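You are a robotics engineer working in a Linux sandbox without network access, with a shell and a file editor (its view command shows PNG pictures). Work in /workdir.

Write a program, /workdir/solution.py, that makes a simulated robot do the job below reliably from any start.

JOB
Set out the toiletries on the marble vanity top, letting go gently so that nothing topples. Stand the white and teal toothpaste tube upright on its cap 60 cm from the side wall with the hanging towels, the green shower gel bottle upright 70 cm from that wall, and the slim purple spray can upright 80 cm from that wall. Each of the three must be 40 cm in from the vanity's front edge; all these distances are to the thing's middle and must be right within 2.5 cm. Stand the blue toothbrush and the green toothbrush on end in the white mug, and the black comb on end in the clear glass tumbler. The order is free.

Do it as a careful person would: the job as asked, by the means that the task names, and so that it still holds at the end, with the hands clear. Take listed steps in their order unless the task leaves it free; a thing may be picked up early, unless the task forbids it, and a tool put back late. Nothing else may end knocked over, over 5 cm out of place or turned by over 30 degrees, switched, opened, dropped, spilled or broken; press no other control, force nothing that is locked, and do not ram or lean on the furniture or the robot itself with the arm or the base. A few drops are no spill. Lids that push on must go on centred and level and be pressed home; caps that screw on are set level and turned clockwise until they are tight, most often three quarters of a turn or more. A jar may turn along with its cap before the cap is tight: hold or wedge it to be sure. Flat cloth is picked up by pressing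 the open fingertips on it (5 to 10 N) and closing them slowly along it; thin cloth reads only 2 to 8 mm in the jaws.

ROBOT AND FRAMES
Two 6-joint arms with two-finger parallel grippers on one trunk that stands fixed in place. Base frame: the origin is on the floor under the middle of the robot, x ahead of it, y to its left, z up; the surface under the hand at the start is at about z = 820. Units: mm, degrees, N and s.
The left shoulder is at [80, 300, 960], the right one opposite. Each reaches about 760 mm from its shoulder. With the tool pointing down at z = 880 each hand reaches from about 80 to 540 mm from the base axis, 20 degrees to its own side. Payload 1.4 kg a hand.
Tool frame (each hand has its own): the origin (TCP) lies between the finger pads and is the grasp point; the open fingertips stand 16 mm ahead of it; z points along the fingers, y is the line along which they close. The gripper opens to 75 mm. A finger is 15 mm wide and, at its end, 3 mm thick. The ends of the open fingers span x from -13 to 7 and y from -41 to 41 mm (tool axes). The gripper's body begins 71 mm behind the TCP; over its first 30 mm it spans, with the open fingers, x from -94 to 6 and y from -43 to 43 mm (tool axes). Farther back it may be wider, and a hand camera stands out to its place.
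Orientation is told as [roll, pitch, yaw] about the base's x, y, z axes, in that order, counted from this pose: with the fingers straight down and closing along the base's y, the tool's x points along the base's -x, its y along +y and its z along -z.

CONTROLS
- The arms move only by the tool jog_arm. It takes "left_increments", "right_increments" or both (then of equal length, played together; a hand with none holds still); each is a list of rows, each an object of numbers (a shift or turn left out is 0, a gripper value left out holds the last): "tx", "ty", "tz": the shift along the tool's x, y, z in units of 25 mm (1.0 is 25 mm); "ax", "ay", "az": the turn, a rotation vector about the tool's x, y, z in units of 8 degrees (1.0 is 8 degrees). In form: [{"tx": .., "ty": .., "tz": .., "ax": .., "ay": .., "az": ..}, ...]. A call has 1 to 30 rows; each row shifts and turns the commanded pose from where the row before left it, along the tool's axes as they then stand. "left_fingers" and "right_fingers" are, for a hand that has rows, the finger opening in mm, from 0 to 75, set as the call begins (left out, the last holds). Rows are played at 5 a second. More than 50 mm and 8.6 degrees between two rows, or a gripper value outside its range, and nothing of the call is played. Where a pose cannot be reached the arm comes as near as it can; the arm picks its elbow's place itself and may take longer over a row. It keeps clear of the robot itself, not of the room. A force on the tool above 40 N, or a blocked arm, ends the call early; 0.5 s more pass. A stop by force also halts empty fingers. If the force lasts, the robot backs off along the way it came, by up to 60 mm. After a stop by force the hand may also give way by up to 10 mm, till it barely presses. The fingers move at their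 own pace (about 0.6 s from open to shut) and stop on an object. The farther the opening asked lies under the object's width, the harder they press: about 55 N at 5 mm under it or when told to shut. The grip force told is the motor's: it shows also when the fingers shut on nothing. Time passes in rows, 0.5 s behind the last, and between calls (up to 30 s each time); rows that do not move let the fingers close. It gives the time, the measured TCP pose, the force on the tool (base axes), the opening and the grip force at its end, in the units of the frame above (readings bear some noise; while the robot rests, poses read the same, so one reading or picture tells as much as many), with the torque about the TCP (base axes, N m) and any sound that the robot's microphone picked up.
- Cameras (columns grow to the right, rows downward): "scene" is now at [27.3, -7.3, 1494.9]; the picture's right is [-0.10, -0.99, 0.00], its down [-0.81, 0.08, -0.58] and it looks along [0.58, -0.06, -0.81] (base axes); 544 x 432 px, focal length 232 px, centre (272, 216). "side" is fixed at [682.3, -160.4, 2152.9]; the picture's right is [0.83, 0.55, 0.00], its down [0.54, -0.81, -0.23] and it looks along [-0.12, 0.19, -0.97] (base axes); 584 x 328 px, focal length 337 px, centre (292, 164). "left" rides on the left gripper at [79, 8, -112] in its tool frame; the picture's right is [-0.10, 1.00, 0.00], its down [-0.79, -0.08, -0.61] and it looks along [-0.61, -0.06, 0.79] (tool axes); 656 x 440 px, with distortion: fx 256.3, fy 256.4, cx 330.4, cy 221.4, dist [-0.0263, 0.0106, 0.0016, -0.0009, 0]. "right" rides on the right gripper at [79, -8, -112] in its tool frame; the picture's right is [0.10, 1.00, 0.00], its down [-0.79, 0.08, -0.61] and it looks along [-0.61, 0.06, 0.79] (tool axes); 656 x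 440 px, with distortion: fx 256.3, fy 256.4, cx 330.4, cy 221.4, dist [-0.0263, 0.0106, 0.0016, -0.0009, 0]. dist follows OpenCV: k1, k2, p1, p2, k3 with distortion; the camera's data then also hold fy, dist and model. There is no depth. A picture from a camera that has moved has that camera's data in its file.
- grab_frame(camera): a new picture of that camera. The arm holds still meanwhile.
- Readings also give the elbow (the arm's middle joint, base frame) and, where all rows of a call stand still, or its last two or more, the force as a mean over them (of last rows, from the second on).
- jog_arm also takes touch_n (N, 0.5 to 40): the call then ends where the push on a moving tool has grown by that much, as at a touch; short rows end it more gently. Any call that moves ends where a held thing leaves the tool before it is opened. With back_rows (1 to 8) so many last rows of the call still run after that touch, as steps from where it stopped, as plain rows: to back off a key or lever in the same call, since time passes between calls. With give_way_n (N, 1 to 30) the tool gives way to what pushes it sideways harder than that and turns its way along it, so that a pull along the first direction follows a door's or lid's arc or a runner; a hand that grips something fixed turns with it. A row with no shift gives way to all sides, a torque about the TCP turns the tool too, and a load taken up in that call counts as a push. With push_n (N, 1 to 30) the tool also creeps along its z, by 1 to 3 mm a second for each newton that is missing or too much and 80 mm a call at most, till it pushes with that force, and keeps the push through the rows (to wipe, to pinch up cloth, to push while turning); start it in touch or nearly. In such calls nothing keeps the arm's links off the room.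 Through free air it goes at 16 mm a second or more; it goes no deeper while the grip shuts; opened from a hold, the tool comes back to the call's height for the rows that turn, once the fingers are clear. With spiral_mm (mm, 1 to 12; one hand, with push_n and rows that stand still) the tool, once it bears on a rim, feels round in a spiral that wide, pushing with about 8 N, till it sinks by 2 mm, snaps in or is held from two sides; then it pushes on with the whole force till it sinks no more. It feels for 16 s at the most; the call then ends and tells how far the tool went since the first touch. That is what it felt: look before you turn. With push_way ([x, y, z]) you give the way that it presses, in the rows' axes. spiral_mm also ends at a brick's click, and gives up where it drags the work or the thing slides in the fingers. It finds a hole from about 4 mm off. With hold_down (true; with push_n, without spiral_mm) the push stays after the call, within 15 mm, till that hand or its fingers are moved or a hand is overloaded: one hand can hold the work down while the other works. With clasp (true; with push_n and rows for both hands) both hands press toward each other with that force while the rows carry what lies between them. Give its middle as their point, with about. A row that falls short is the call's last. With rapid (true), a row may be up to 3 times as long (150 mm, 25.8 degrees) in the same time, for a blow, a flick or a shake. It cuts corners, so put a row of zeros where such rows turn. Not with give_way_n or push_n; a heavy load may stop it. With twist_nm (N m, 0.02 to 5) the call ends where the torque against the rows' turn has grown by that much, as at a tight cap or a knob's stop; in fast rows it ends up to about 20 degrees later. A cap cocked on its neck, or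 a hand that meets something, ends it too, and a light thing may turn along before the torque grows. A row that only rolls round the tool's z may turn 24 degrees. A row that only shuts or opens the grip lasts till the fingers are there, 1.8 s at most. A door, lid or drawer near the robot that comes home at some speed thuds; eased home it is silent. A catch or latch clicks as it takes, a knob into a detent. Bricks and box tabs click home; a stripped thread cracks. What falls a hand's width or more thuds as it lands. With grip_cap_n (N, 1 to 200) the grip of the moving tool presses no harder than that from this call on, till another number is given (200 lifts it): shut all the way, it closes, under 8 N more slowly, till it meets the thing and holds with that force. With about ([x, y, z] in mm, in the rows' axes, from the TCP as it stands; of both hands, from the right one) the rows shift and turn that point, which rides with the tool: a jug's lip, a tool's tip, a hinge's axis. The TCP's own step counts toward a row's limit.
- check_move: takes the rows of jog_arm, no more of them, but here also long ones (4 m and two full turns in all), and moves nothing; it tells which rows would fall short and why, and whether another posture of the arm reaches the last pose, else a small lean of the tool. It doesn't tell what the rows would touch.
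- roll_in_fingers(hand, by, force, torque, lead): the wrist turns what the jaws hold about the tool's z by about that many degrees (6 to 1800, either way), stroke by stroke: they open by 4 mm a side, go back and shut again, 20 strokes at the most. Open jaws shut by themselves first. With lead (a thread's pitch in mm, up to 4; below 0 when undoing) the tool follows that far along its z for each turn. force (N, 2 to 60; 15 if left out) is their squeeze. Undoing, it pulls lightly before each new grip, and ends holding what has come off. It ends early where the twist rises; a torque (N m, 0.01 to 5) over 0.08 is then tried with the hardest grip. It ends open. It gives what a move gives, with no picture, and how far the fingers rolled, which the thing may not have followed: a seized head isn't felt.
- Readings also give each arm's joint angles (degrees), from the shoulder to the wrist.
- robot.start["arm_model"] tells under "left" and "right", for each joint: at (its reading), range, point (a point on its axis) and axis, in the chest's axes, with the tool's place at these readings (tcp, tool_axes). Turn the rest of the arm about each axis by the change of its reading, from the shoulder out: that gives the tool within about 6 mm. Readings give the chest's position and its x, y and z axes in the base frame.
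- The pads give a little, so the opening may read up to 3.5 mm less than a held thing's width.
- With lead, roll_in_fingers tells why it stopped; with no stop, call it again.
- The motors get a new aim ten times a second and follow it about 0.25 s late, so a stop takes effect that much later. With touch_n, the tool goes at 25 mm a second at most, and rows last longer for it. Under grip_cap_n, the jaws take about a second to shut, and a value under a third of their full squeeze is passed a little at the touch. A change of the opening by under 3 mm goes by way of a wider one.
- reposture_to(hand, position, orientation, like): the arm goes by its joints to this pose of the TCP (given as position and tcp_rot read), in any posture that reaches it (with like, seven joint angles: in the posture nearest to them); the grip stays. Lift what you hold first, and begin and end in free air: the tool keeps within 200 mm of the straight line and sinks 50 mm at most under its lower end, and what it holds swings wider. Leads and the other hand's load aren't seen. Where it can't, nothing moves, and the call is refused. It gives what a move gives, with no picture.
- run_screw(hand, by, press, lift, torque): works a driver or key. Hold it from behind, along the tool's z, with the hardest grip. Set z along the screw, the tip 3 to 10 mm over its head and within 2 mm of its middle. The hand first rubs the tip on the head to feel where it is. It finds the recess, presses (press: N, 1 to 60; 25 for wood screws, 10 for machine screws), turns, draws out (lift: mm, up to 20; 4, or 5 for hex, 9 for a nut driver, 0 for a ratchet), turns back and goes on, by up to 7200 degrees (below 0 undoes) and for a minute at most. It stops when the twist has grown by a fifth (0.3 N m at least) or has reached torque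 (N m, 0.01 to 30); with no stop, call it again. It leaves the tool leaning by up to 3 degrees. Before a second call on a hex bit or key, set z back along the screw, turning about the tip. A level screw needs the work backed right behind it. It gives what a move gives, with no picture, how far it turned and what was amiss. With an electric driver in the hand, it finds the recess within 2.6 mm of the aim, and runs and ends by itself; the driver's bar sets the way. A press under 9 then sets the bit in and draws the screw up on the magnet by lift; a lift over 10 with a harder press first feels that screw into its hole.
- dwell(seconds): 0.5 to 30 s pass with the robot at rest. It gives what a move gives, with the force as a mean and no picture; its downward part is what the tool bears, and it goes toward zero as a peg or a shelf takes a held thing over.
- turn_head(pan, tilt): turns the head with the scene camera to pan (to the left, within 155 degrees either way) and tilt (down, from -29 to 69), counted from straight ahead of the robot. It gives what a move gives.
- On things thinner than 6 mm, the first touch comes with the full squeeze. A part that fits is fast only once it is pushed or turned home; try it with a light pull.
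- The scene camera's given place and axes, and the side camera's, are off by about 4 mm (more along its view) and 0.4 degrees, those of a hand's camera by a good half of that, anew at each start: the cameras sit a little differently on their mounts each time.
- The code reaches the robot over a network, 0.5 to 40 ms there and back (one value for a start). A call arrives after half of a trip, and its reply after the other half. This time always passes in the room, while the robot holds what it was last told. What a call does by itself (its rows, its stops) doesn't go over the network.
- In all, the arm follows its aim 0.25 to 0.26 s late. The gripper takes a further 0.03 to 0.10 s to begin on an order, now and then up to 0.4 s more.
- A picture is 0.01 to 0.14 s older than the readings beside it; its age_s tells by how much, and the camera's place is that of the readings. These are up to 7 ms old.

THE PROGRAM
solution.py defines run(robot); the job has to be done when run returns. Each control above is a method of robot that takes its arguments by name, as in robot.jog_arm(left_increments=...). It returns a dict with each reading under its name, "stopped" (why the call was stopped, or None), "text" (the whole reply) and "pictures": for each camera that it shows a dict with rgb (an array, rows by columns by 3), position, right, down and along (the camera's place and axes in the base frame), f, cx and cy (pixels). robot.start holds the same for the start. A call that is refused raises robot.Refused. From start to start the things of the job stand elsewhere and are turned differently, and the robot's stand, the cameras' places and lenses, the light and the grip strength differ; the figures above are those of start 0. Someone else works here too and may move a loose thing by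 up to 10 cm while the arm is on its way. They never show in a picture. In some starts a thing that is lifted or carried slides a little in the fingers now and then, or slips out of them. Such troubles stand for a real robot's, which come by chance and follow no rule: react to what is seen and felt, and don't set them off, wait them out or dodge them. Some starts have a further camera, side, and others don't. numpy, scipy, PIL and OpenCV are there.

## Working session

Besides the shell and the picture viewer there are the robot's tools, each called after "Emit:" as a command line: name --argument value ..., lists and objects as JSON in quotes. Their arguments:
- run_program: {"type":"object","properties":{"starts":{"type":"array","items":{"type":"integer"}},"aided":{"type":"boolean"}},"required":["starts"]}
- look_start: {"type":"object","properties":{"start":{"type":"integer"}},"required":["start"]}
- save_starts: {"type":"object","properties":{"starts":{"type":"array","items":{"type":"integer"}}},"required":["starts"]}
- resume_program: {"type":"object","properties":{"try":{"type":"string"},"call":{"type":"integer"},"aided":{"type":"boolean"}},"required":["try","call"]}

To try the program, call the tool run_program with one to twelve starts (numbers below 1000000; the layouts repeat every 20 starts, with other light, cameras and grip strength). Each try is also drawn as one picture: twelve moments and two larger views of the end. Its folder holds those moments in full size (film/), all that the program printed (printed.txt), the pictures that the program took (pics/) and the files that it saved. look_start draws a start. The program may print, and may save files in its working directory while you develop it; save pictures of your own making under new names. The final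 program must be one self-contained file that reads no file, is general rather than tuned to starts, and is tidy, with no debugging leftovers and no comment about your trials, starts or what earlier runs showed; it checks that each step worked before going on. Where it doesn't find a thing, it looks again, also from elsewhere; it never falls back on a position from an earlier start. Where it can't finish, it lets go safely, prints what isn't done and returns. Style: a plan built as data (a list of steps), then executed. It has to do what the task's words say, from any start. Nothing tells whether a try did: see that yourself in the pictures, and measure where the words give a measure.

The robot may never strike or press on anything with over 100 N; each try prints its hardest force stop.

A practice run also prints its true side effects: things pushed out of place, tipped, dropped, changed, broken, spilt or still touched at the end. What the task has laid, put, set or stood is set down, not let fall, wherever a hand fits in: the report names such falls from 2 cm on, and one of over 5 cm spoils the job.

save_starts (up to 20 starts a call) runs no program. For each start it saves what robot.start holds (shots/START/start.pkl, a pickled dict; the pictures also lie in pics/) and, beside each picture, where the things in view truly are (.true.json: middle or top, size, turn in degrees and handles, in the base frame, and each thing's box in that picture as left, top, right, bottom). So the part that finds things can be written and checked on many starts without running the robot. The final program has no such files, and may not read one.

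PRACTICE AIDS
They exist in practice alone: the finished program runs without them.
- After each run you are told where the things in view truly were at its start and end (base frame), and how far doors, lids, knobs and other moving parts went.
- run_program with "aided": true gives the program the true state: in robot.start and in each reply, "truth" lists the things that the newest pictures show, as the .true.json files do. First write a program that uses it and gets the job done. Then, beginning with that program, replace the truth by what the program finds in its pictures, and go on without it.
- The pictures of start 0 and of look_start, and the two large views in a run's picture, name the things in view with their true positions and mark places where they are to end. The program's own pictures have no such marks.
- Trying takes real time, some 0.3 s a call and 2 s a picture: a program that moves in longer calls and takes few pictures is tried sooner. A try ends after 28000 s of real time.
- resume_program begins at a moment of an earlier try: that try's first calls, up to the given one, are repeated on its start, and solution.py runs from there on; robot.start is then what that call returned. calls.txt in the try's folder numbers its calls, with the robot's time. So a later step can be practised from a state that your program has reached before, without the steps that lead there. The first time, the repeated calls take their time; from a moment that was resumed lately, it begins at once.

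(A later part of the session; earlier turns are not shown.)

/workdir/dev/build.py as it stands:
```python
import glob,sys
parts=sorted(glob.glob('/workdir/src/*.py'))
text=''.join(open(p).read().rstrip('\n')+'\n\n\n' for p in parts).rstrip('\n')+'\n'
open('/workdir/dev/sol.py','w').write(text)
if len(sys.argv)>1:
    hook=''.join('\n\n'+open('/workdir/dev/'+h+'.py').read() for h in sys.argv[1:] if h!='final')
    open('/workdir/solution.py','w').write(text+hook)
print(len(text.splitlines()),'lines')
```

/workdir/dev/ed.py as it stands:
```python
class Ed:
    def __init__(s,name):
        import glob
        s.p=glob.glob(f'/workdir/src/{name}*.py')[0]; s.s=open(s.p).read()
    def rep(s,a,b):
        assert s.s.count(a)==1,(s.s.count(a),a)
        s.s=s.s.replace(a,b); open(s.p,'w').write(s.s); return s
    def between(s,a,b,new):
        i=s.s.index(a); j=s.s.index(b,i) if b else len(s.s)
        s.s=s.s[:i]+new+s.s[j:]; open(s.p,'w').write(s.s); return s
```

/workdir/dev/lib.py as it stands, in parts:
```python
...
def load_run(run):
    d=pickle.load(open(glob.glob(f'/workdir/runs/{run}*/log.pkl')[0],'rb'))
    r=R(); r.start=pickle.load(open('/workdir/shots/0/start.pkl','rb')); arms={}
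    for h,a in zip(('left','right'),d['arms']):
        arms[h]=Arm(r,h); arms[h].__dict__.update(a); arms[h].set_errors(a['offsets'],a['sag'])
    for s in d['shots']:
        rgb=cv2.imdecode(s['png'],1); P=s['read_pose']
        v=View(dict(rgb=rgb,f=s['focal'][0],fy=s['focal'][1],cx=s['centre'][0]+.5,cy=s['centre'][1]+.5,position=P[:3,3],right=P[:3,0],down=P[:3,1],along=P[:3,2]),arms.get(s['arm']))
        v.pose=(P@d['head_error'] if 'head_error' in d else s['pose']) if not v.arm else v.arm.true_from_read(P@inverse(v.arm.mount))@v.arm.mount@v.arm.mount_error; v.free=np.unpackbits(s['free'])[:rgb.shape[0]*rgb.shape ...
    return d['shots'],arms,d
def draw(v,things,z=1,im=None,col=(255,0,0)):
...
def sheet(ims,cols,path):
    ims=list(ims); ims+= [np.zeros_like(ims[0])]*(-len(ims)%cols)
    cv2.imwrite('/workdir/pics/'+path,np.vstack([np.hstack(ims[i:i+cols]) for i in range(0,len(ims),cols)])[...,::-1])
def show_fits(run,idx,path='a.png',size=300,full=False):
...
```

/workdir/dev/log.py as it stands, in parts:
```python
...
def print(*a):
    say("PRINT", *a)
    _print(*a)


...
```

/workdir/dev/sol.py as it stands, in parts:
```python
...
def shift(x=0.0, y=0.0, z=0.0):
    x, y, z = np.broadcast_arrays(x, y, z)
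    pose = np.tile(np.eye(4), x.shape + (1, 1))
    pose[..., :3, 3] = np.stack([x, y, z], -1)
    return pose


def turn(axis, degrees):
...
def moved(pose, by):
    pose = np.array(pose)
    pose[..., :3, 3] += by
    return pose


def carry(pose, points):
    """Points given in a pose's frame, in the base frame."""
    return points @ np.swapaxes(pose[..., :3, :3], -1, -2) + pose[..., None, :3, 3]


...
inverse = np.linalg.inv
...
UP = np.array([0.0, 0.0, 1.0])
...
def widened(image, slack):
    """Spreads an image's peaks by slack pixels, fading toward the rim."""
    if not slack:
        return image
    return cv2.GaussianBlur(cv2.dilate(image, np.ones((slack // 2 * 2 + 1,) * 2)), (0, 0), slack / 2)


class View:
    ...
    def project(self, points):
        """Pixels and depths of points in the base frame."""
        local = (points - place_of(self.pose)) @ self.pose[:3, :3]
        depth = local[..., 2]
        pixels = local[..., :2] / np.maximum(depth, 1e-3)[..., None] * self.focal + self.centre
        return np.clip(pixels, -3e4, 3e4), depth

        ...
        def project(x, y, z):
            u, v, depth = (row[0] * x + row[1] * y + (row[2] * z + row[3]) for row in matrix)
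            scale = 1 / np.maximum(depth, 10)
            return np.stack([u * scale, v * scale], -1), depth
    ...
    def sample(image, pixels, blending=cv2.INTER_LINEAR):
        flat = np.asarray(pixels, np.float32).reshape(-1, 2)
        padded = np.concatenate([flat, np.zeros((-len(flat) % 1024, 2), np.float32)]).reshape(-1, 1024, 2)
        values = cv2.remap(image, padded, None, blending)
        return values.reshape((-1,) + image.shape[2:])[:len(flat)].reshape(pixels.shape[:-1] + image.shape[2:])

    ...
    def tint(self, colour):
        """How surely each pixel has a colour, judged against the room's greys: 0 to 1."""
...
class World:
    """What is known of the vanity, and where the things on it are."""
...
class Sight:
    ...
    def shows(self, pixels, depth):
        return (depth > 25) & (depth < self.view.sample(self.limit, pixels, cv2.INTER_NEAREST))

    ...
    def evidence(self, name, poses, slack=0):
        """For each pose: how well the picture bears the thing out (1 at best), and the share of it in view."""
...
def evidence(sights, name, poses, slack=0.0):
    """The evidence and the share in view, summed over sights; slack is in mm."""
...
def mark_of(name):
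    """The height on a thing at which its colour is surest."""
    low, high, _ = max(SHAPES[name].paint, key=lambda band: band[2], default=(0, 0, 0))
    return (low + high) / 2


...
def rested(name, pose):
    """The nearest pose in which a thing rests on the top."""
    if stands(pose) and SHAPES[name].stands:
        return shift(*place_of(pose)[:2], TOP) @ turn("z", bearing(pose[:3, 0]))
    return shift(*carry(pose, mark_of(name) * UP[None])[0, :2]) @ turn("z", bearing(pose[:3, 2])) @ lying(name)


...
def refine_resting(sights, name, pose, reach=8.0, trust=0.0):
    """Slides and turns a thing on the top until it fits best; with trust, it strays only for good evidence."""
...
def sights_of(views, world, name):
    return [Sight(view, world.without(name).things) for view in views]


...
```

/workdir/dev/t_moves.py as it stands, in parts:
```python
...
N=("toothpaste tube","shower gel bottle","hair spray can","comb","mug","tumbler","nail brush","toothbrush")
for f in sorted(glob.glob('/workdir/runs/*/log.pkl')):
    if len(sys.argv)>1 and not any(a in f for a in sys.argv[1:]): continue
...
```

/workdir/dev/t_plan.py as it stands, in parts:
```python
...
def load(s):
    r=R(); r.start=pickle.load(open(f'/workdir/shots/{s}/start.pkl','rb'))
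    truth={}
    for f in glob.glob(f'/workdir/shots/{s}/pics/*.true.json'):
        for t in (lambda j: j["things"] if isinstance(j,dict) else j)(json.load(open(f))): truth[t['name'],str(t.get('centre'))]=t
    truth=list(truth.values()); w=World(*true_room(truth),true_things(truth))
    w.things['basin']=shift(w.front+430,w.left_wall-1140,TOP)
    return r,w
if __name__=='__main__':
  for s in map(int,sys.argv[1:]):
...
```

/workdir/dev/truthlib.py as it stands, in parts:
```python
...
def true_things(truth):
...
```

```bash
cd /workdir/dev; grep "all\[" ../runs/022_start223/log.txt; python - <<'E'
from lib import *
show_fits('022_start223',[25,26,46,48,72],size=400)
E
```

```text
  59 #47    all[0] sho -4,-5,0 y-3 | spr -1,-2,0 | too 1,-4,0 y6 | mug -3,-2,0 y137 | tum -6,2,0 | nai 3,-3,0 y5 | com -1,-2,0 a1 | gre 1,66,-3 h-1,-10,1 | blu 0,-4,-3 h0,-4,1
```

View /workdir/pics/a.png

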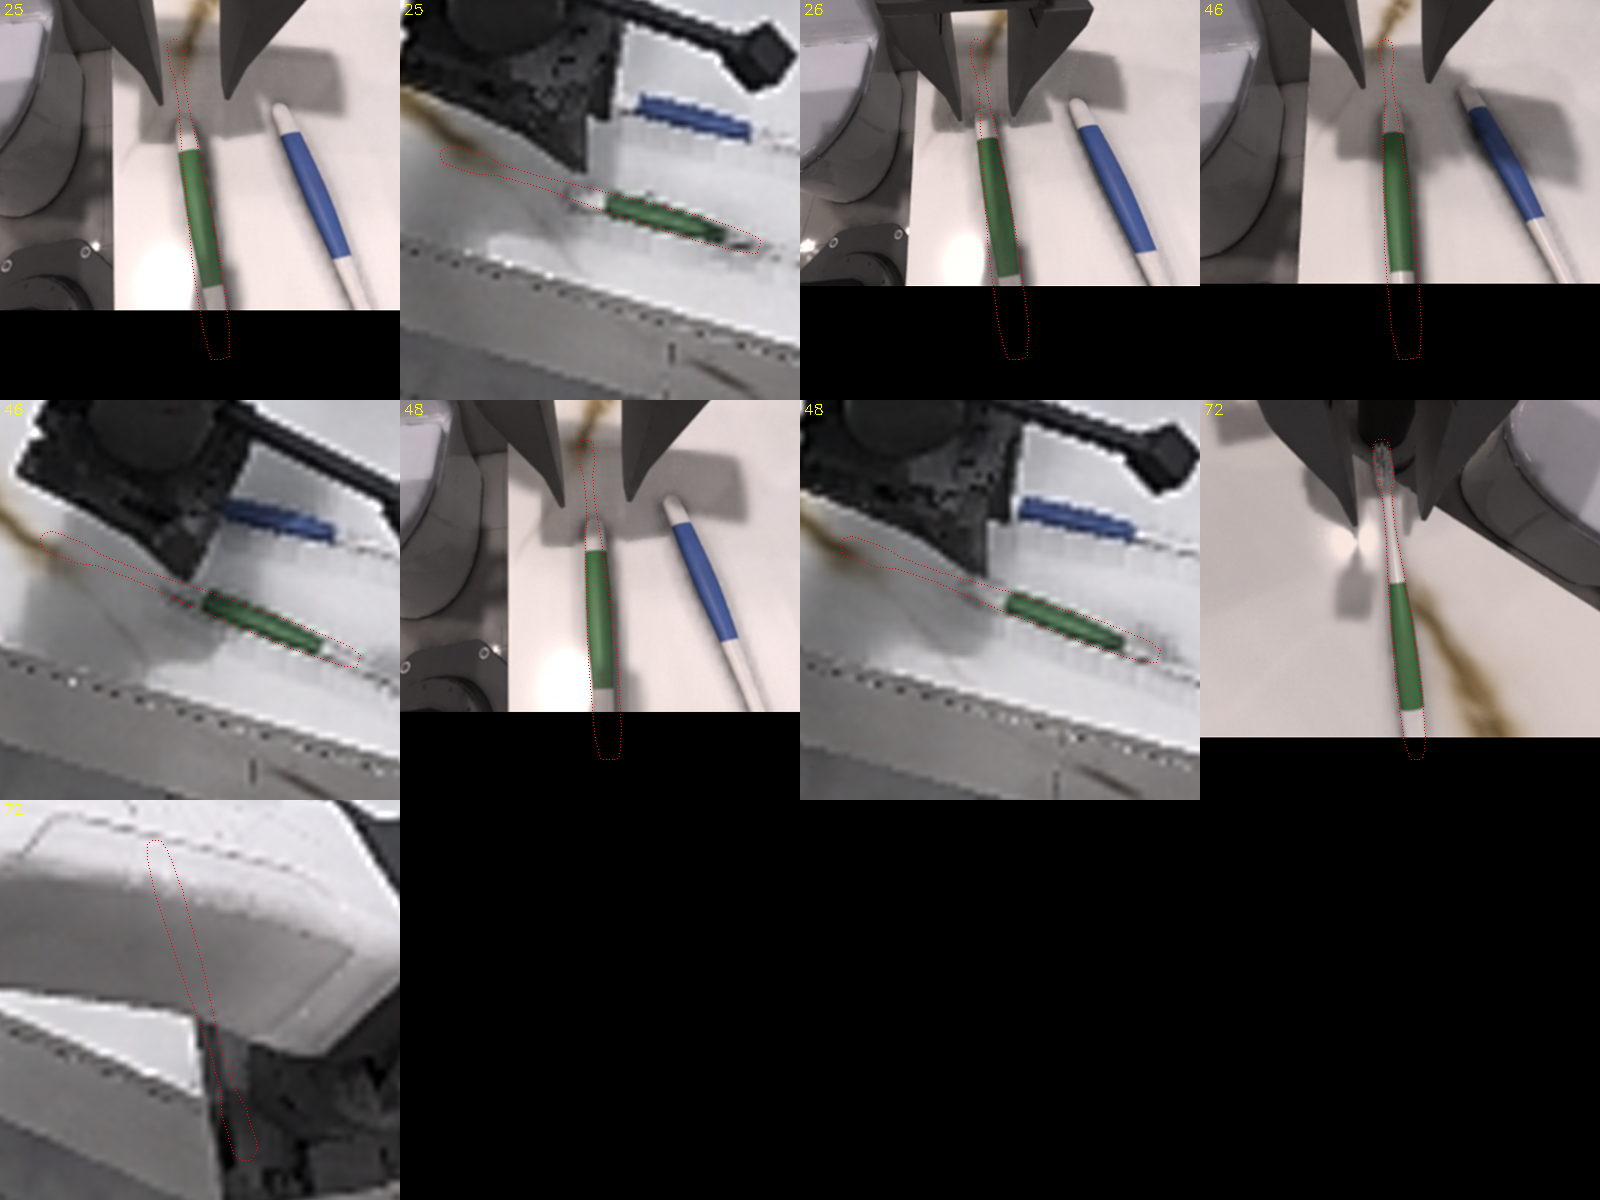

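```bash
cd /workdir/dev; ls ../runs/*/log.pkl | sed 's/..\/runs\///;s/\/log.pkl//' | tr '\n' ' '; cat t_near.py; cat par.sh; df -h /workdir | tail -1
```

```text
003_start0 003_start12 003_start4 004_start2 006_start20 006_start23 007_start21 007_start25 007_start26 007_start27 007_start28 007_start31 007_start33 007_start34 008_start20 008_start41 009_start49 009_start55 010_start42 010_start50 010_start56 010_start57 013_start62 013_start63 013_start65 013_start66 013_start76 013_start78 014_start62 014_start63 014_start66 014_start76 017_start62 017_start63 017_start80 017_start87 018_start81 018_start84 018_start85 018_start88 018_start89 018_start91 019_start97 020_start106 020_start110 020_start112 020_start113 020_start114 020_start115 022_start202 022_start223 from lib import *
for run in sys.argv[1:]:
    S,arms,d=load_run(run); out=[]
    for i,f in enumerate(d['fits']):
        if f['kind']=='near' and SHAPES[f['name']].stands and SHAPES[f['name']].grips and f['pose'] is not None and len(out)<9:
            n=f['name']; V=[S[k]['view'] for k in f['views']]; w=World(**f['world']); T=true_things([t for j in f['views'][::-1] for t in S[j]['truth']][::-1])
            if n not in T or distance(f['guess'],T[n])>20: continue
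            o=refine_resting(sights_of(V,w,n),n,rested(n,f['guess']),trust=0.03); e=place_of(o.pose)-place_of(T[n]); e0=place_of(f['pose'])-place_of(T[n])
            out.append('%s %d>%d/%d'%(n[:2],e0[0],e[0],e[2]))
    print(run[2:],' '.join(out))
#!/bin/bash
# usage: par.sh script args...  (splits args over two processes)
s=$1; shift; n=$#; h=$(( (n+1)/2 ))
OMP_NUM_THREADS=1 OPENBLAS_NUM_THREADS=1 python $s "${@:1:$h}" > /tmp/a.txt 2>&1 &
OMP_NUM_THREADS=1 OPENBLAS_NUM_THREADS=1 python $s "${@:$((h+1))}" > /tmp/b.txt 2>&1; wait; cat /tmp/a.txt /tmp/b.txt
/dev/vda        252G  4.5G   77G   6% /
```

```bash
cd /workdir/dev; cat > t_dir.py <<'E'
from lib import *
import os
os.makedirs('/tmp/dir',exist_ok=True)
def flip(n,p):
    m=mark_of(n); c=carry(p,m*UP[None])[0]
    return rested(n,shift(*c)@turn('z',180)@moved(p,-c))
for run in sys.argv[1:]:
    try: S,arms,d=load_run(run+'/..'*0)
    except Exception as e: print(run,'ERR',e); continue
    cases=[]
    first=True
    for i,f in enumerate(d['fits']):
        if 'views' not in f: continue
        truth=[t for j in f['views'][::-1] for t in S[j]['truth']]
        if f['kind']=='all' and first: names=['green toothbrush','blue toothbrush']; first=False
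        elif f['kind'] in('near','last') and 'toothb' in f['name'] and f['pose'] is not None: names=[f['name']]
        else: continue
        V=[S[k]['view'] for k in f['views']]
        T=true_things(truth[::-1]) if f['kind']!='all' else true_things(S[f['views'][2]]['truth']+S[f['views'][4]]['truth'][:0])
        for n in names:
            ts=[t for t in truth if t['name']=='toothbrush' and abs(t.get('tilt',0))<20]
            if not ts: continue
            cands=[true_things([t])['green toothbrush'] for t in ts]
            w=World(**f['world'])
            if f['kind']=='all':
                w=World(w.front,w.left_wall,w.right_wall,{k:v for k,v in true_things(truth).items() if 'toothb' not in k})
                sights=sights_of(V,w,n)
                p=max(cands,key=lambda p:evidence(sights,n,rested(n,p)[None],4.0)[0,0])
            else:
                sights=sights_of(V,w,n)
                p=min(cands,key=lambda p:np.linalg.norm(carry(p,58*UP[None])-carry(f['pose'],58*UP[None])))
            a=refine_resting(sights,n,rested(n,p)); b=refine_resting(sights,n,flip(n,a.pose),trust=0.03)
            cases.append(dict(run=run,i=i,kind=f['kind'],name=n,views=f['views'],things=w.things,right=a.pose,wrong=b.pose,s=(a.score,a.seen,b.score,b.seen)))
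    keep={k for c in cases for k in c['views']}
    vs={}
    for k in keep:
        v=S[k]['view']; v.maps={}; v.arm=v.arm and v.arm.side; v.free=v.free>0.5; vs[k]=v
    pickle.dump((cases,vs),open(f'/tmp/dir/{run}.pkl','wb'))
    print(run,' '.join('%s%s %.2f/%.2f'%(c['kind'][0],c['name'][0],c['s'][0]-c['s'][2],c['s'][0]/(c['s'][1]+.15)-c['s'][2]/(c['s'][3]+.15)) for c in cases),flush=True)
E
sed -i "s/glob.glob(f'\/workdir\/runs\/{run}\*\/log.pkl')\[0\]/sorted(glob.glob(f'\/workdir\/runs\/{run}*\/log.pkl'),key=len)[0]/" lib.py
time ./par.sh t_dir.py $(ls ../runs/*/log.pkl | sed 's/..\/runs\///;s/\/log.pkl//' | grep -v '^00[346]')
```

```text
Traceback (most recent call last):
  File "/workdir/dev/t_dir.py", line 12, in <module>
    for i,f in enumerate(d['fits']):
                         ~^^^^^^^^
KeyError: 'fits'
014_start63 ag 0.18/0.03 ab 1.89/0.15 ng 0.25/-0.02 nb 0.29/-0.20
014_start66 ag 1.24/0.01 ab 1.30/0.22 ng 0.19/-0.17 nb 0.21/0.15
014_start76 ag 1.35/0.15 ab 1.79/0.26 ng 0.28/-0.09 nb 0.27/-0.27
017_start62 ag 1.69/0.20 ab 2.24/0.25 ng 0.20/-0.04 lg 0.26/-0.18 nb 0.37/0.24 lb 0.25/-0.12
017_start63 ag 0.25/0.03 ab 1.93/0.15 ng 0.26/-0.02 lg 0.30/-0.06 nb 0.43/-0.23 lb 0.29/-0.17
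017_start80 ag 0.48/0.05 ab 1.76/0.12 ng 0.12/-0.08 ng 0.35/-0.05 lg 0.28/-0.11 nb 0.64/0.05 lb 0.41/0.12 nb 0.63/0.04 nb 0.38/-0.11 lb 0.29/-0.12
017_start87 ag 1.58/0.17 ab 0.76/0.09 ng 0.21/-0.02 lg 0.24/-0.16 ng 0.19/0.05 lg 0.23/-0.15 nb 0.20/-0.17 lb 0.24/-0.17
018_start81 ag 1.26/0.19 ab 1.70/0.20 nb 0.34/-0.06 lb 0.24/0.02 nb 0.36/0.16 ng 0.31/-0.12 lg 0.26/-0.14 nb 0.24/-0.13 lb 0.30/-0.15
018_start84 ag 0.39/0.05 ab 0.79/-0.07 ng 0.24/-0.06 lg 0.27/-0.13 nb 0.22/-0.00 lb 0.09/0.30 nb 0.46/-0.06 nb 0.32/-0.25 lb 0.22/-0.19
018_start85 ag 1.46/0.16 ab 0.26/0.06 ng 0.35/0.17 lg 0.29/-0.11 nb 0.15/-0.22 lb 0.21/-0.22
018_start88 ag 1.22/0.23 ab 1.45/0.17 ng 0.23/0.02 ng 0.27/0.21 lg 0.05/0.45 ng 0.18/0.12 ng 0.25/-0.07 lg 0.29/-0.08 nb 0.22/-0.14 lb 0.28/-0.15
018_start89 ag 1.37/0.14 ab 0.80/-0.00 ng 0.19/-0.10 lg 0.28/-0.14 nb 0.29/-0.01 lb 0.29/-0.09
018_start91 ag 1.12/0.14 ab 1.83/0.18 nb 0.28/-0.09 lb 0.31/-0.14 ng 0.16/-0.17 lg 0.27/-0.17
019_start97 ag 0.77/0.16 ab 1.93/0.19 ng 0.21/-0.11 lg 0.26/-0.11 nb 0.39/-0.31 lb 0.30/-0.10
020_start106 ag 0.89/-0.01 ab 1.22/0.20 ng 0.20/-0.10 lg 0.23/-0.08 nb 0.36/0.27 lb 0.28/-0.13
020_start110 ag 1.92/0.21 ab 0.61/0.10 ng 0.24/-0.16 lg 0.16/-0.10 nb 0.37/0.07 lb 0.29/-0.16
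020_start112 ag 1.47/0.13 ab 1.55/0.14 ng 0.24/0.23 ng 0.28/-0.09 lg 0.31/-0.12 nb 0.37/0.03 lb 0.31/-0.10
020_start113 ag 1.05/0.25 ab 1.76/0.13 ng 0.24/0.18 lg 0.31/-0.08 nb 0.27/-0.10 lb 0.30/-0.14
020_start114 ag 2.03/0.22 ab 1.75/0.17 ng 0.25/-0.08 lg 0.29/-0.10 nb 0.44/-0.06 lb 0.30/-0.13
020_start115 ag 0.95/0.14 ab 1.30/0.14 ng 0.18/-0.15 lg 0.28/-0.15 nb 0.29/-0.05 lb 0.18/-0.17 nb 0.36/-0.13 nb 0.39/-0.26 lb 0.30/-0.10
022_start202 ag 1.63/0.19 ab 2.15/0.24 ng 0.27/-0.02 lg 0.30/-0.14 nb 0.31/0.25 lb 0.20/-0.00 nb 0.51/0.03 nb 0.34/-0.08 lb 0.33/-0.10
022_start223 ag -0.01/0.01 ab 2.04/0.18 ng 0.18/0.13 lg -0.03/0.40 ng -0.06/-0.05 ng 0.05/0.02 lg -0.03/0.39 ng 0.09/0.20 nb 0.32/-0.16 lb 0.31/-0.05 ng 0.23/-0.05 lg 0.01/-0.34
real	5m8.761s
user	5m2.461s
sys	0m4.037s
```

```bash
cd /workdir/dev; ./par.sh t_dir.py $(ls ../runs/*/log.pkl | sed 's/..\/runs\///;s/\/log.pkl//' | grep -E '^(008|009|010|013|014_start62)') | cut -c1-70; cat > t_dir2.py <<'E'
from lib import *
def strip(v,pose,z=2):
    s,t=np.meshgrid(np.arange(-100,215,1/z),np.arange(-22,22,1/z))
    P=carry(pose,np.stack([t,0*t,s],-1).reshape(-1,3)).reshape(s.shape+(3,))
    px,dep=v.project(P); im=v.sample(v.rgb,px,cv2.INTER_CUBIC).copy(); fr=v.sample(v.free.astype(np.float32),px)>0.5
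    im[~fr|(dep<20)]//=4
    return im,fr.mean(),np.median(dep)
if __name__=='__main__':
    cols=[]
    for run,kind,n in (('022_start223','all','green'),('018_start85','all','blue')):
        cases,vs=pickle.load(open(f'/tmp/dir/{run}.pkl','rb'))
        c=[c for c in cases if c['kind']==kind and c['name'].startswith(n)][0]; ims=[]
        for k in c['views']:
            im,fr,dep=strip(vs[k],c['right'])
            if fr>0.3 and dep>20: cv2.putText(im,'%s %d'%(vs[k].arm,dep),(3,12),0,.45,(255,0,0),1); ims.append(im)
        cols.append(np.vstack(ims))
    h=max(len(c) for c in cols)
    cv2.imwrite('/workdir/pics/a.png',np.hstack([np.pad(c,((0,h-len(c)),(0,5),(0,0))) for c in cols])[...,::-1])
E
python t_dir2.py
```

```text
008_start20 ag 0.77/0.12 ab 1.86/0.15 ng 0.22/-0.18 nb 0.23/0.10 nb 0.
008_start41 ag 1.47/0.21 ab 1.71/0.20
009_start49 ag 1.41/0.14 ab 0.85/0.04 ng 0.26/-0.03 nb 0.29/0.06
009_start55 ag 1.33/0.16 ab 1.18/0.14 ng 0.22/-0.10 nb 0.41/-0.22 nb 0
010_start42 ag 1.61/0.18 ab 1.96/0.23 ng 0.27/-0.05 nb 0.32/0.20
010_start50 ag 1.63/0.18 ab 0.46/0.07 ng 0.22/-0.14 nb 0.23/0.04
010_start56 ag 1.39/0.15 ab 1.89/0.26
010_start57 ag 0.76/0.16 ab 1.97/0.20 ng 0.21/-0.10 nb 0.38/-0.22 nb 0
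013_start62 ag 1.82/0.22 ab 2.21/0.25
013_start63 ag 0.20/0.03 ab 1.93/0.14
013_start65 ag 1.72/0.19 ab 0.41/0.08
013_start66 ag 1.14/0.00 ab 1.40/0.24
013_start76 ag 1.44/0.16 ab 1.89/0.27
013_start78 ag 0.11/0.00 ab 1.64/0.14
014_start62 ag 1.66/0.20 ab 2.09/0.24 ng 0.24/-0.00 nb 0.29/0.17
```

View /workdir/pics/a.png

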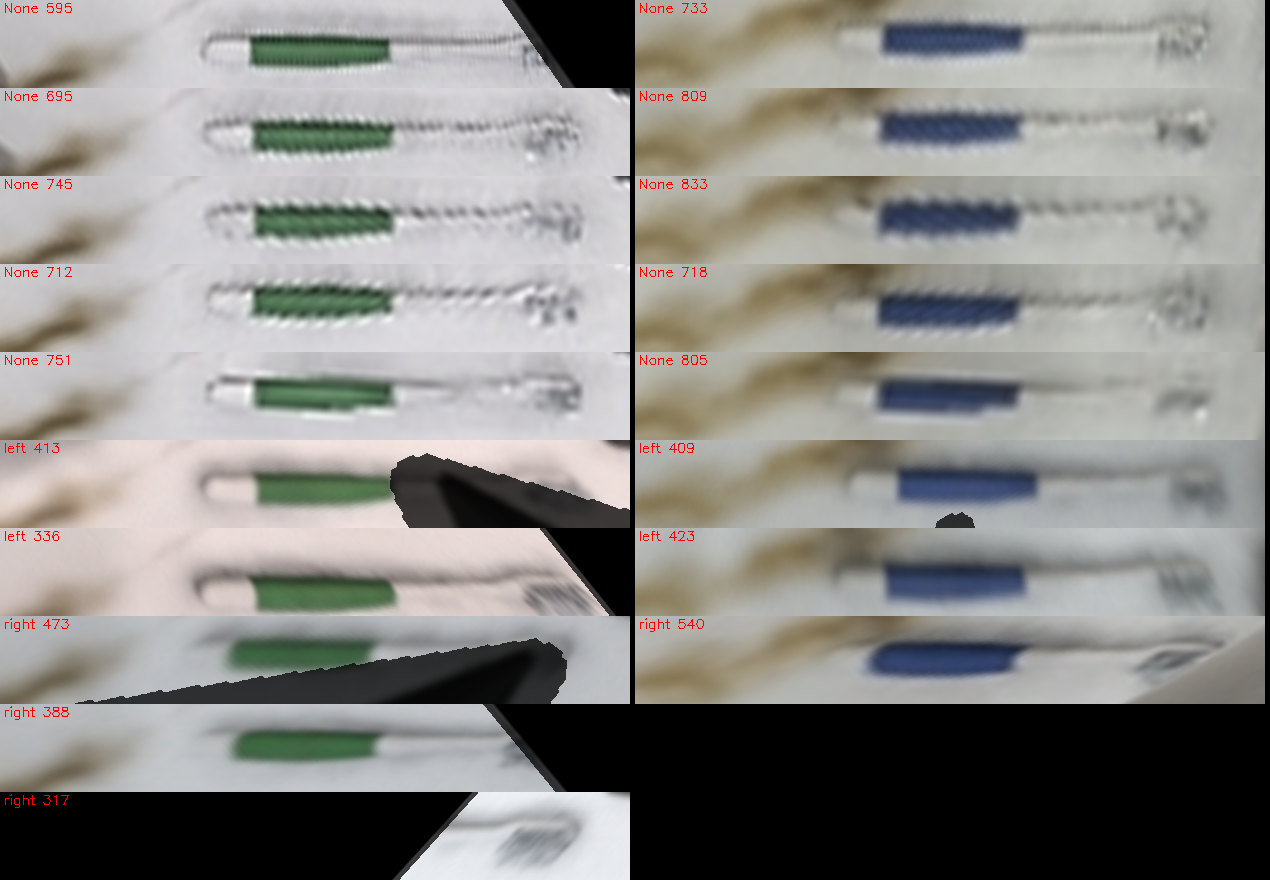

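```bash
cd /workdir/dev; cat > t_dir3.py <<'E'
from lib import *
import sol
def flip(n,p):
    m=mark_of(n); c=carry(p,m*UP[None])[0]
    return rested(n,shift(*c)@turn('z',180)@moved(p,-c))
for run in sys.argv[1:]:
    cases,vs=pickle.load(open(run,'rb'))
    for v in vs.values(): v.free=v.free.astype(np.float32)
    out=[]
    for c in cases:
        if c['kind']!='all': continue
        n=c['name']; w=World(0,0,0,c['things']); sights=sights_of([vs[k] for k in c['views']],w,n)
        a=refine_resting(sights,n,c['right']); b=refine_resting(sights,n,c['wrong'])
        out.append('%s %.2f>%.2f'%(n[0],c['s'][0]-c['s'][2],a.score-b.score))
    print(run[9:-4],' '.join(out),flush=True)
E
python - <<'E'
from ed import Ed
e=Ed('c_')
e.rep('''        """How finely mottled the picture is round each pixel: 0 to 1."""''','''        """How finely mottled the picture is round each pixel, but for the marble's brown veins: 0 to 1."""''')
e.rep('''            self.maps["speckle"] = least / (least + 3 * np.median(least) + 0.008)''','''            self.maps["speckle"] = least / (least + 3 * np.median(least) + 0.008) * (1 - widened(self.tint("tan"), 2))''')
E
python build.py; HARD="/tmp/dir/022_start223.pkl /tmp/dir/013_start78.pkl /tmp/dir/013_start63.pkl /tmp/dir/013_start65.pkl /tmp/dir/010_start50.pkl /tmp/dir/018_start85.pkl /tmp/dir/018_start84.pkl /tmp/dir/017_start80.pkl /tmp/dir/020_start110.pkl /tmp/dir/017_start87.pkl /tmp/dir/018_start89.pkl /tmp/dir/019_start97.pkl"; echo $HARD > /tmp/hard.txt; time ./par.sh t_dir3.py $HARD
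```

```text
1872 lines
022_start223 g -0.01>0.57 b 2.04>2.05
013_start78 g 0.11>0.65 b 1.64>1.64
013_start63 g 0.20>0.58 b 1.93>1.93
013_start65 g 1.72>1.72 b 0.41>0.94
010_start50 g 1.63>1.63 b 0.46>1.00
018_start85 g 1.46>1.46 b 0.26>0.82
018_start84 g 0.39>0.48 b 0.79>0.78
017_start80 g 0.48>0.80 b 1.76>1.75
020_start110 g 1.92>1.91 b 0.61>1.14
017_start87 g 1.58>1.58 b 0.76>1.13
018_start89 g 1.37>1.37 b 0.80>0.99
019_start97 g 0.77>0.79 b 1.93>1.94
real	0m42.423s
user	1m19.738s
sys	0m1.265s
```

```bash
cd /workdir/dev; python - <<'E'
from lib import *
from t_dir2 import strip
cols=[]
for run,kind,n in (('018_start84','all','green'),('019_start97','all','green'),('018_start84','all','blue')):
    cases,vs=pickle.load(open(f'/tmp/dir/{run}.pkl','rb'))
    for v in vs.values(): v.free=v.free.astype(np.float32)
    c=[c for c in cases if c['kind']==kind and c['name'].startswith(n)][0]; ims=[]
    for k in c['views']:
        im,fr,dep=strip(vs[k],c['right'],1.6)
        s=sights_of([vs[k]],World(0,0,0,c['things']),c['name'])
        e=evidence(s,c['name'],np.array([c['right'],c['wrong']]),2.0)
        if fr>0.3 and dep>20: cv2.putText(im,'%s %d  %.2f %.2f (%.1f %.1f)'%(vs[k].arm,dep,*e[0],*e[1]),(3,12),0,.45,(255,0,0),1); ims.append(im)
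    cols.append(np.vstack(ims))
h=max(len(c) for c in cols)
cv2.imwrite('/workdir/pics/a.png',np.hstack([np.pad(c,((0,h-len(c)),(0,5),(0,0))) for c in cols])[...,::-1])
E
```

```text
(no output)
```

View /workdir/pics/a.png

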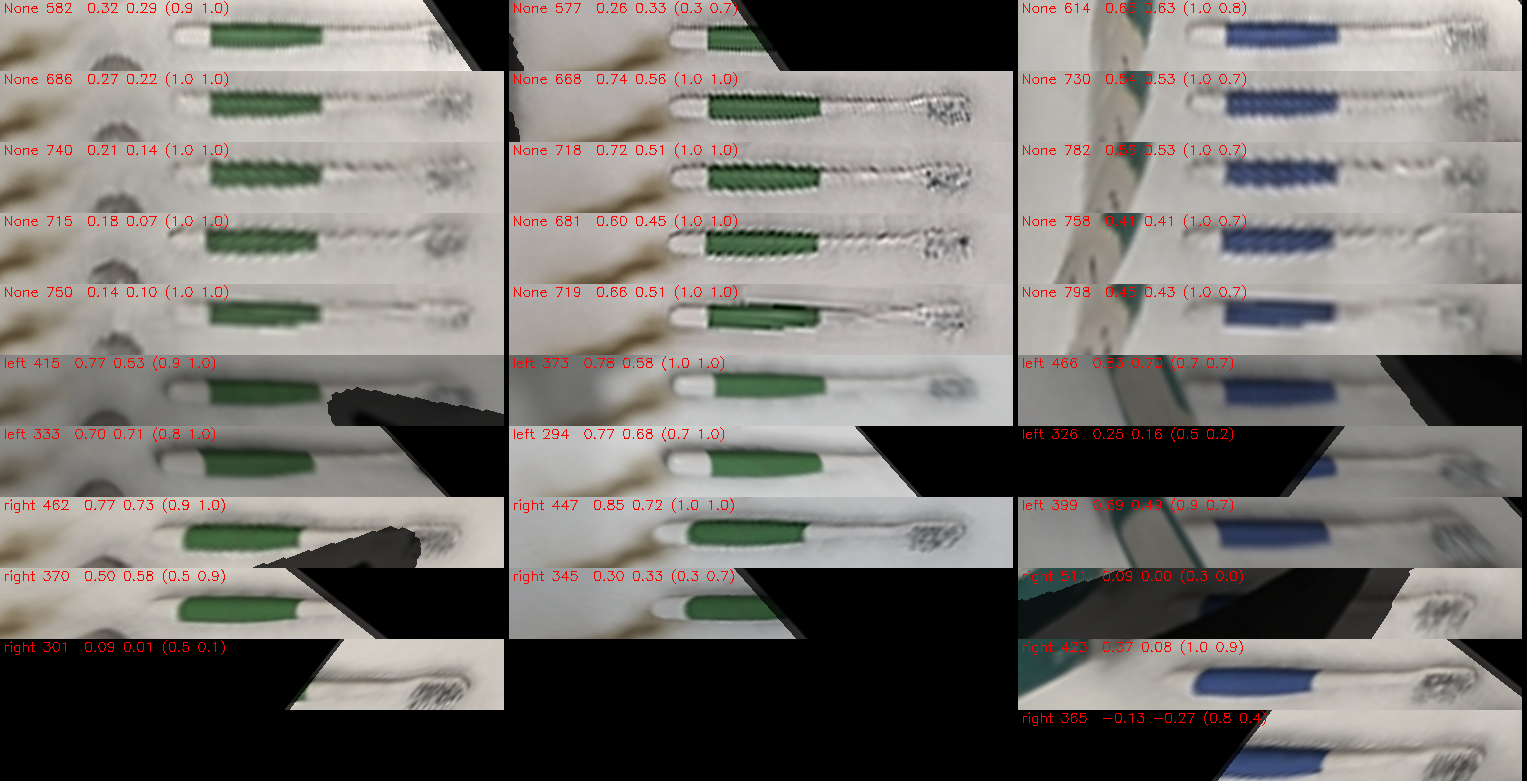

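```bash
cd /workdir/dev; cat > t_dir4.py <<'E'
from lib import *
res=[]
for run in sys.argv[1:]:
    cases,vs=pickle.load(open(run,'rb'))
    for v in vs.values(): v.free=v.free.astype(np.float32)
    for c in cases:
        if c['kind']=='all': continue
        n=c['name']; w=World(0,0,0,c['things']); sights=sights_of([vs[k] for k in c['views']],w,n)
        e=evidence(sights,n,np.array([c['right'],c['wrong']]),2.0)
        print(run[9:-4],c['i'],c['kind'],*np.round(e.ravel(),3))
E
./par.sh t_dir4.py /tmp/dir/*.pkl > /tmp/d4.txt; python - <<'E'
import numpy as np
L=[l.split() for l in open('/tmp/d4.txt')]
for kind in('near','last'):
    K=[l for l in L if l[2]==kind]; A=np.array([l[3:] for l in K],float)
    for lam in(0,0.15,0.25,0.35):
        m=A[:,0]-A[:,1]-lam*(A[:,2]-A[:,3]); o=np.argsort(m)
        print(kind,len(m),lam,'med %.2f'%np.median(m),' '.join('%s/%s:%.2f'%(K[i][0][9:],K[i][1],m[i]) for i in o[:7]))
E
```

```text
near 87 0 med 0.25 223/46:0.04 223/48:0.09 80/21:0.12 66/28:0.14 85/28:0.15 50/23:0.15 20/50:0.15
near 87 0.15 med 0.20 223/46:0.04 80/21:0.06 223/48:0.08 85/28:0.10 91/28:0.11 50/23:0.12 115/21:0.12
near 87 0.25 med 0.17 80/21:0.03 223/46:0.04 85/28:0.06 91/28:0.07 223/48:0.08 115/21:0.08 81/32:0.09
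near 87 0.35 med 0.13 80/21:-0.01 85/28:0.03 81/25:0.03 80/34:0.03 63/36:0.04 91/28:0.04 223/46:0.04
last 47 0 med 0.28 223/26:-0.00 223/49:-0.00 84/37:0.05 88/24:0.05 223/73:0.06 202/35:0.15 110/22:0.16
last 47 0.15 med 0.23 223/73:0.02 223/26:0.05 223/49:0.05 84/37:0.08 88/24:0.10 202/35:0.12 110/22:0.13
last 47 0.25 med 0.19 223/73:-0.01 223/26:0.09 223/49:0.09 84/37:0.10 202/35:0.10 110/22:0.10 85/29:0.12
last 47 0.35 med 0.16 223/73:-0.04 202/35:0.08 110/22:0.08 85/29:0.09 84/41:0.10 115/31:0.10 87/78:0.11
```

```bash
cd /workdir/dev; python - <<'E'
from lib import *
S,arms,d=load_run('022_start202'); ims=[]
for i in (20,22):
    f=d['fits'][i]
    for k in f['views']:
        v=S[k]['view']; im=draw(v,{'comb':f['pose']}); im=draw(v,{'comb':f['tool']@inverse(f['grip'])},im=im,col=(0,255,255)); im[v.free<.5]=im[v.free<.5]//2+np.uint8([0,60,0])
        ims.append(cv2.resize(im,(656,440)))
        if v.arm: ims.append(cv2.cvtColor(np.uint8(v.tint('black')*255),cv2.COLOR_GRAY2RGB))
sheet(ims,3,'a.png')
f=d['fits'][22]; w=World(**f['world'])
for k in f['views']:
    s=sights_of([S[k]['view']],w,'comb')
    print(np.round(evidence(s,'comb',f['pose']@shift(z=np.arange(-10,41,5)),1.5)*100))
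E
grep -h "grip\[.*comb" ../runs/0{17,18,19,20,22}*/log.txt | sed 's/.*err //' | tr '\n' ';'
```

```text
[[30. 41. 46. 29. 31. 28. 23. 24. 23. 25. 23.]
 [42. 42. 44. 42. 43. 43. 41. 45. 43. 47. 45.]]
[[ 3.  4.  8.  2. -6. -2. -2. -1.  0.  0.  0.]
 [27. 24. 22. 20. 18. 16. 12.  7.  1.  0.  0.]]
-2,-2,-2 a1 was -5,-2,1 a0;-2,0,-8 a1 was -2,0,-4 a1;-8,-1,-3 a80 was -5,-2,-1 a80;2,3,-6 a27 was -7,3,-7 a28;2,-1,2 a3 was -2,-1,2 a1;-1,3,2 a3 was -3,3,0 a2;-2,2,3 a1 was -4,2,1 a0;1,3,-27 a27 was -7,2,-2 a28;-2,3,-8 a7 was -14,3,-21 a1;1,3,-14 a20 was 1,3,-11 a21;-2,3,-6 a5 was -4,3,-10 a6;0,3,-11 a23 was 0,3,-9 a24;-2,4,-12 a9 was -3,4,-9 a6;5,3,-24 a20 was 2,3,-13 a21;4,5,-23 a21 was 5,5,-23 a22;-2,-7,-6 a8 was 4,-17,-6 a8;-1,-8,-5 a9 was -1,-8,-6 a9;-1,-6,-1 a1 was -3,-2,2 a1;-1,4,4 a2 was -5,4,1 a1;-6,3,-3 a27 was -7,3,-1 a28;0,2,2 a2 was -1,2,1 a1;-5,3,-2 a28 was -6,3,0 a29;1,3,2 a1 was 0,3,1 a1;-6,5,-2 a30 was -7,4,0 a30;-1,3,-2 a1 was 0,4,0 a1;-2,3,-6 a29 was -3,2,-4 a30;2,3,1 a1 was -1,3,-4 a1;-4,3,1 a32 was -5,2,0 a32;-6,1,-4 a83 was -3,0,0 a82;-4,2,-8 a29 was -5,2,-7 a29;-3,0,-1 a81 was 1,-2,4 a81;-5,4,-4 a29 was -6,3,-5 a28;4,0,-1 a82 was -2,-1,1 a81;2,4,0 a31 was 2,4,0 a30;-1,-3,0 a1 was -1,-5,5 a1;1,-2,-4 a32 was -1,-1,1 a30;4,2,-2 a77 was -4,-2,-2 a80;3,4,2 a27 was 2,3,2 a28;-3,-2,-3 a65 was -3,-2,0 a64;-4,3,-3 a32 was -2,3,-3 a31;-3,-3,-3 a1 was -3,-3,-1 a1;-2,-1,-3 a28 was -2,-1,-4 a29;-2,-4,4 a1 was -5,-1,0 a1;-1,-1,-4 a2 was -3,2,3 a2;-3,1,0 a2 was 1,0,5 a2;-6,4,-4 a2 was -5,3,-5 a2;-2,-2,-1 a1 was -4,-2,1 a0;-1,1,-5 a2 was -4,2,-5 a1;-4,-2,-5 a65 was -5,-3,-1 a66;2,0,-5 a2 was 2,1,-5 a2;-1,1,-2 a1 was -2,5,0 a0;-4,2,0 a67 was -1,2,4 a66;-3,2,-4 a2 was -6,1,-3 a1;-2,-4,-5 a64 was -2,-3,2 a68;-2,1,-12 a32 was -2,1,-8 a34;-8,-1,-3 a1 was -4,0,1 a1;-12,2,-26 a1 was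 -7,2,-9 a1;-10,2,-28 a2 was -12,2,-26 a1;-8,0,-4 a81 was -6,0,-2 a82;-3,3,-5 a29 was -6,3,-8 a29;
```

View /workdir/pics/a.png

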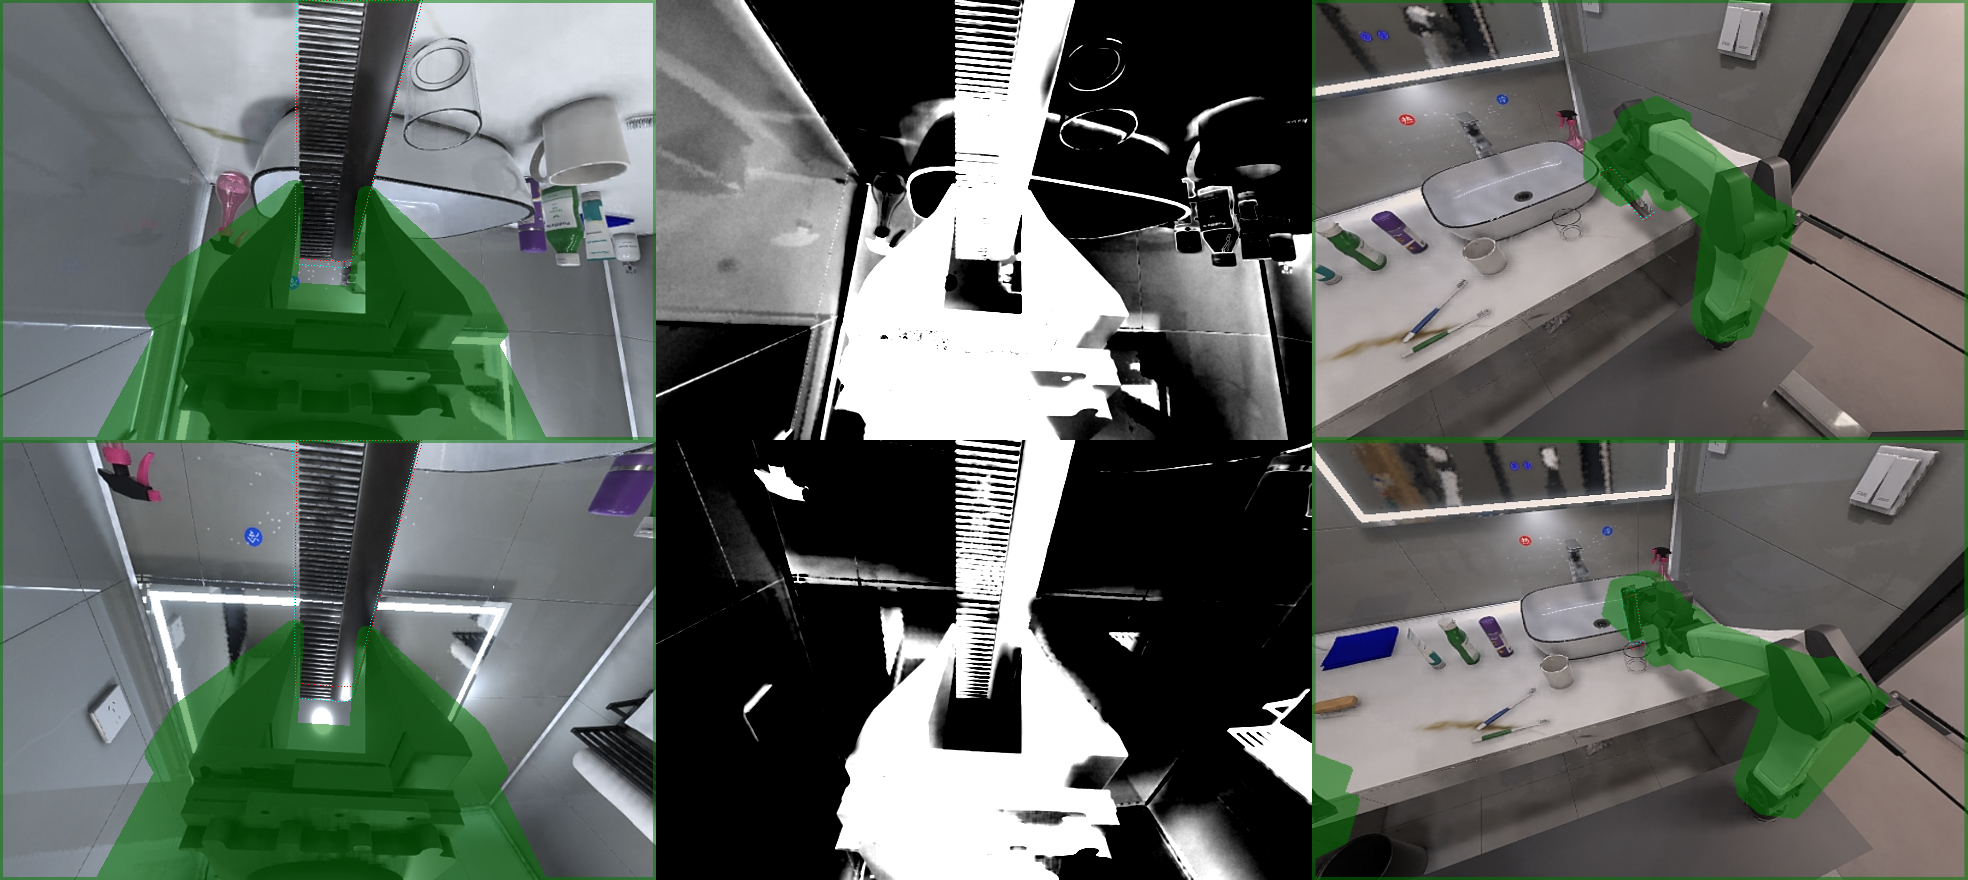

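```bash
cd /workdir/dev; python - <<'E'
from lib import *
S,arms,d=load_run('022_start202')
f=d['fits'][22]; w=World(**f['world']); v=S[f['views'][0]]['view']
s=sights_of([v],w,'comb')
print(inverse(f['pose'])@f['tool']@inverse(f['grip']))
z=np.arange(-10,31,2)
print(z); print(np.round(evidence(s,'comb',f['pose']@shift(z=z),1.5)*100))
print(np.round(evidence(s,'comb',f['tool']@inverse(f['grip'])@shift(z=z-17),1.5)*100))
t=v.tint('black'); v.maps['black']=cv2.morphologyEx(t,cv2.MORPH_CLOSE,np.ones((5,5)))
print(np.round(evidence(s,'comb',f['pose']@shift(z=z),1.5)*100))
h=np.arange(160,215,2.); px,dep=v.project(carry(f['pose'],np.outer(h,UP))); print(h); print(px.T.round()); print(v.sample(t,px)); print(s[0].shows(px,dep)*1)
E
```

```text
[[ 1.   0.   0.  -1.1]
 [-0.   1.  -0.   0.8]
 [-0.   0.   1.  18.2]
 [ 0.   0.   0.   1. ]]
[-10  -8  -6  -4  -2   0   2   4   6   8  10  12  14  16  18  20  22  24  26  28  30]
[[30. 31. 32. 39. 36. 46. 30. 34. 25. 34. 31. 36. 34. 37. 31. 23. 21. 19. 25. 25. 23.]
 [42. 40. 40. 42. 42. 44. 40. 42. 42. 43. 43. 41. 43. 43. 45. 41. 43. 45. 45. 47. 43.]]
[[33. 34. 31. 34. 22. 26. 21. 28. 30. 38. 27. 27. 20. 26. 22. 28. 23. 22. 21. 13. 14.]
 [44. 40. 42. 42. 42. 40. 40. 43. 43. 45. 41. 43. 43. 45. 47. 41. 45. 45. 49. 45. 47.]]
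[[36. 34. 37. 37. 41. 42. 42. 44. 47. 47. 48. 46. 46. 44. 45. 36. 35. 33. 32. 32. 28.]
 [42. 40. 40. 42. 42. 44. 40. 42. 42. 43. 43. 41. 43. 43. 45. 41. 43. 45. 45. 47. 43.]]
[160. 162. 164. 166. 168. 170. 172. 174. 176. 178. 180. 182. 184. 186. 188. 190. 192. 194. 196. 198. 200. 202. 204. 206. 208. 210. 212. 214.]
[[327. 327. 327. 327. 326. 326. 326. 325. 325. 325. 325. 324. 324. 324. 324. 324. 323. 323. 323. 323. 322. 322. 322. 322. 322. 321. 321. 321.]
 [227. 230. 232. 234. 236. 238. 240. 242. 244. 245. 247. 249. 251. 253. 254. 256. 258. 259. 261. 263. 264. 266. 267. 269. 270. 272. 273. 274.]]
[0.6 0.4 0.4 0.3 0.3 0.1 0.3 0.2 0.5 0.2 0.5 0.  0.2 0.  0.1 0.  0.1 0.  0.  0.  0.  0.  0.  0.  0.  0.  0.  0. ]
[1 1 1 1 1 1 1 1 1 1 1 1 1 1 1 1 1 1 1 1 1 1 1 1 1 1 1 1]
```

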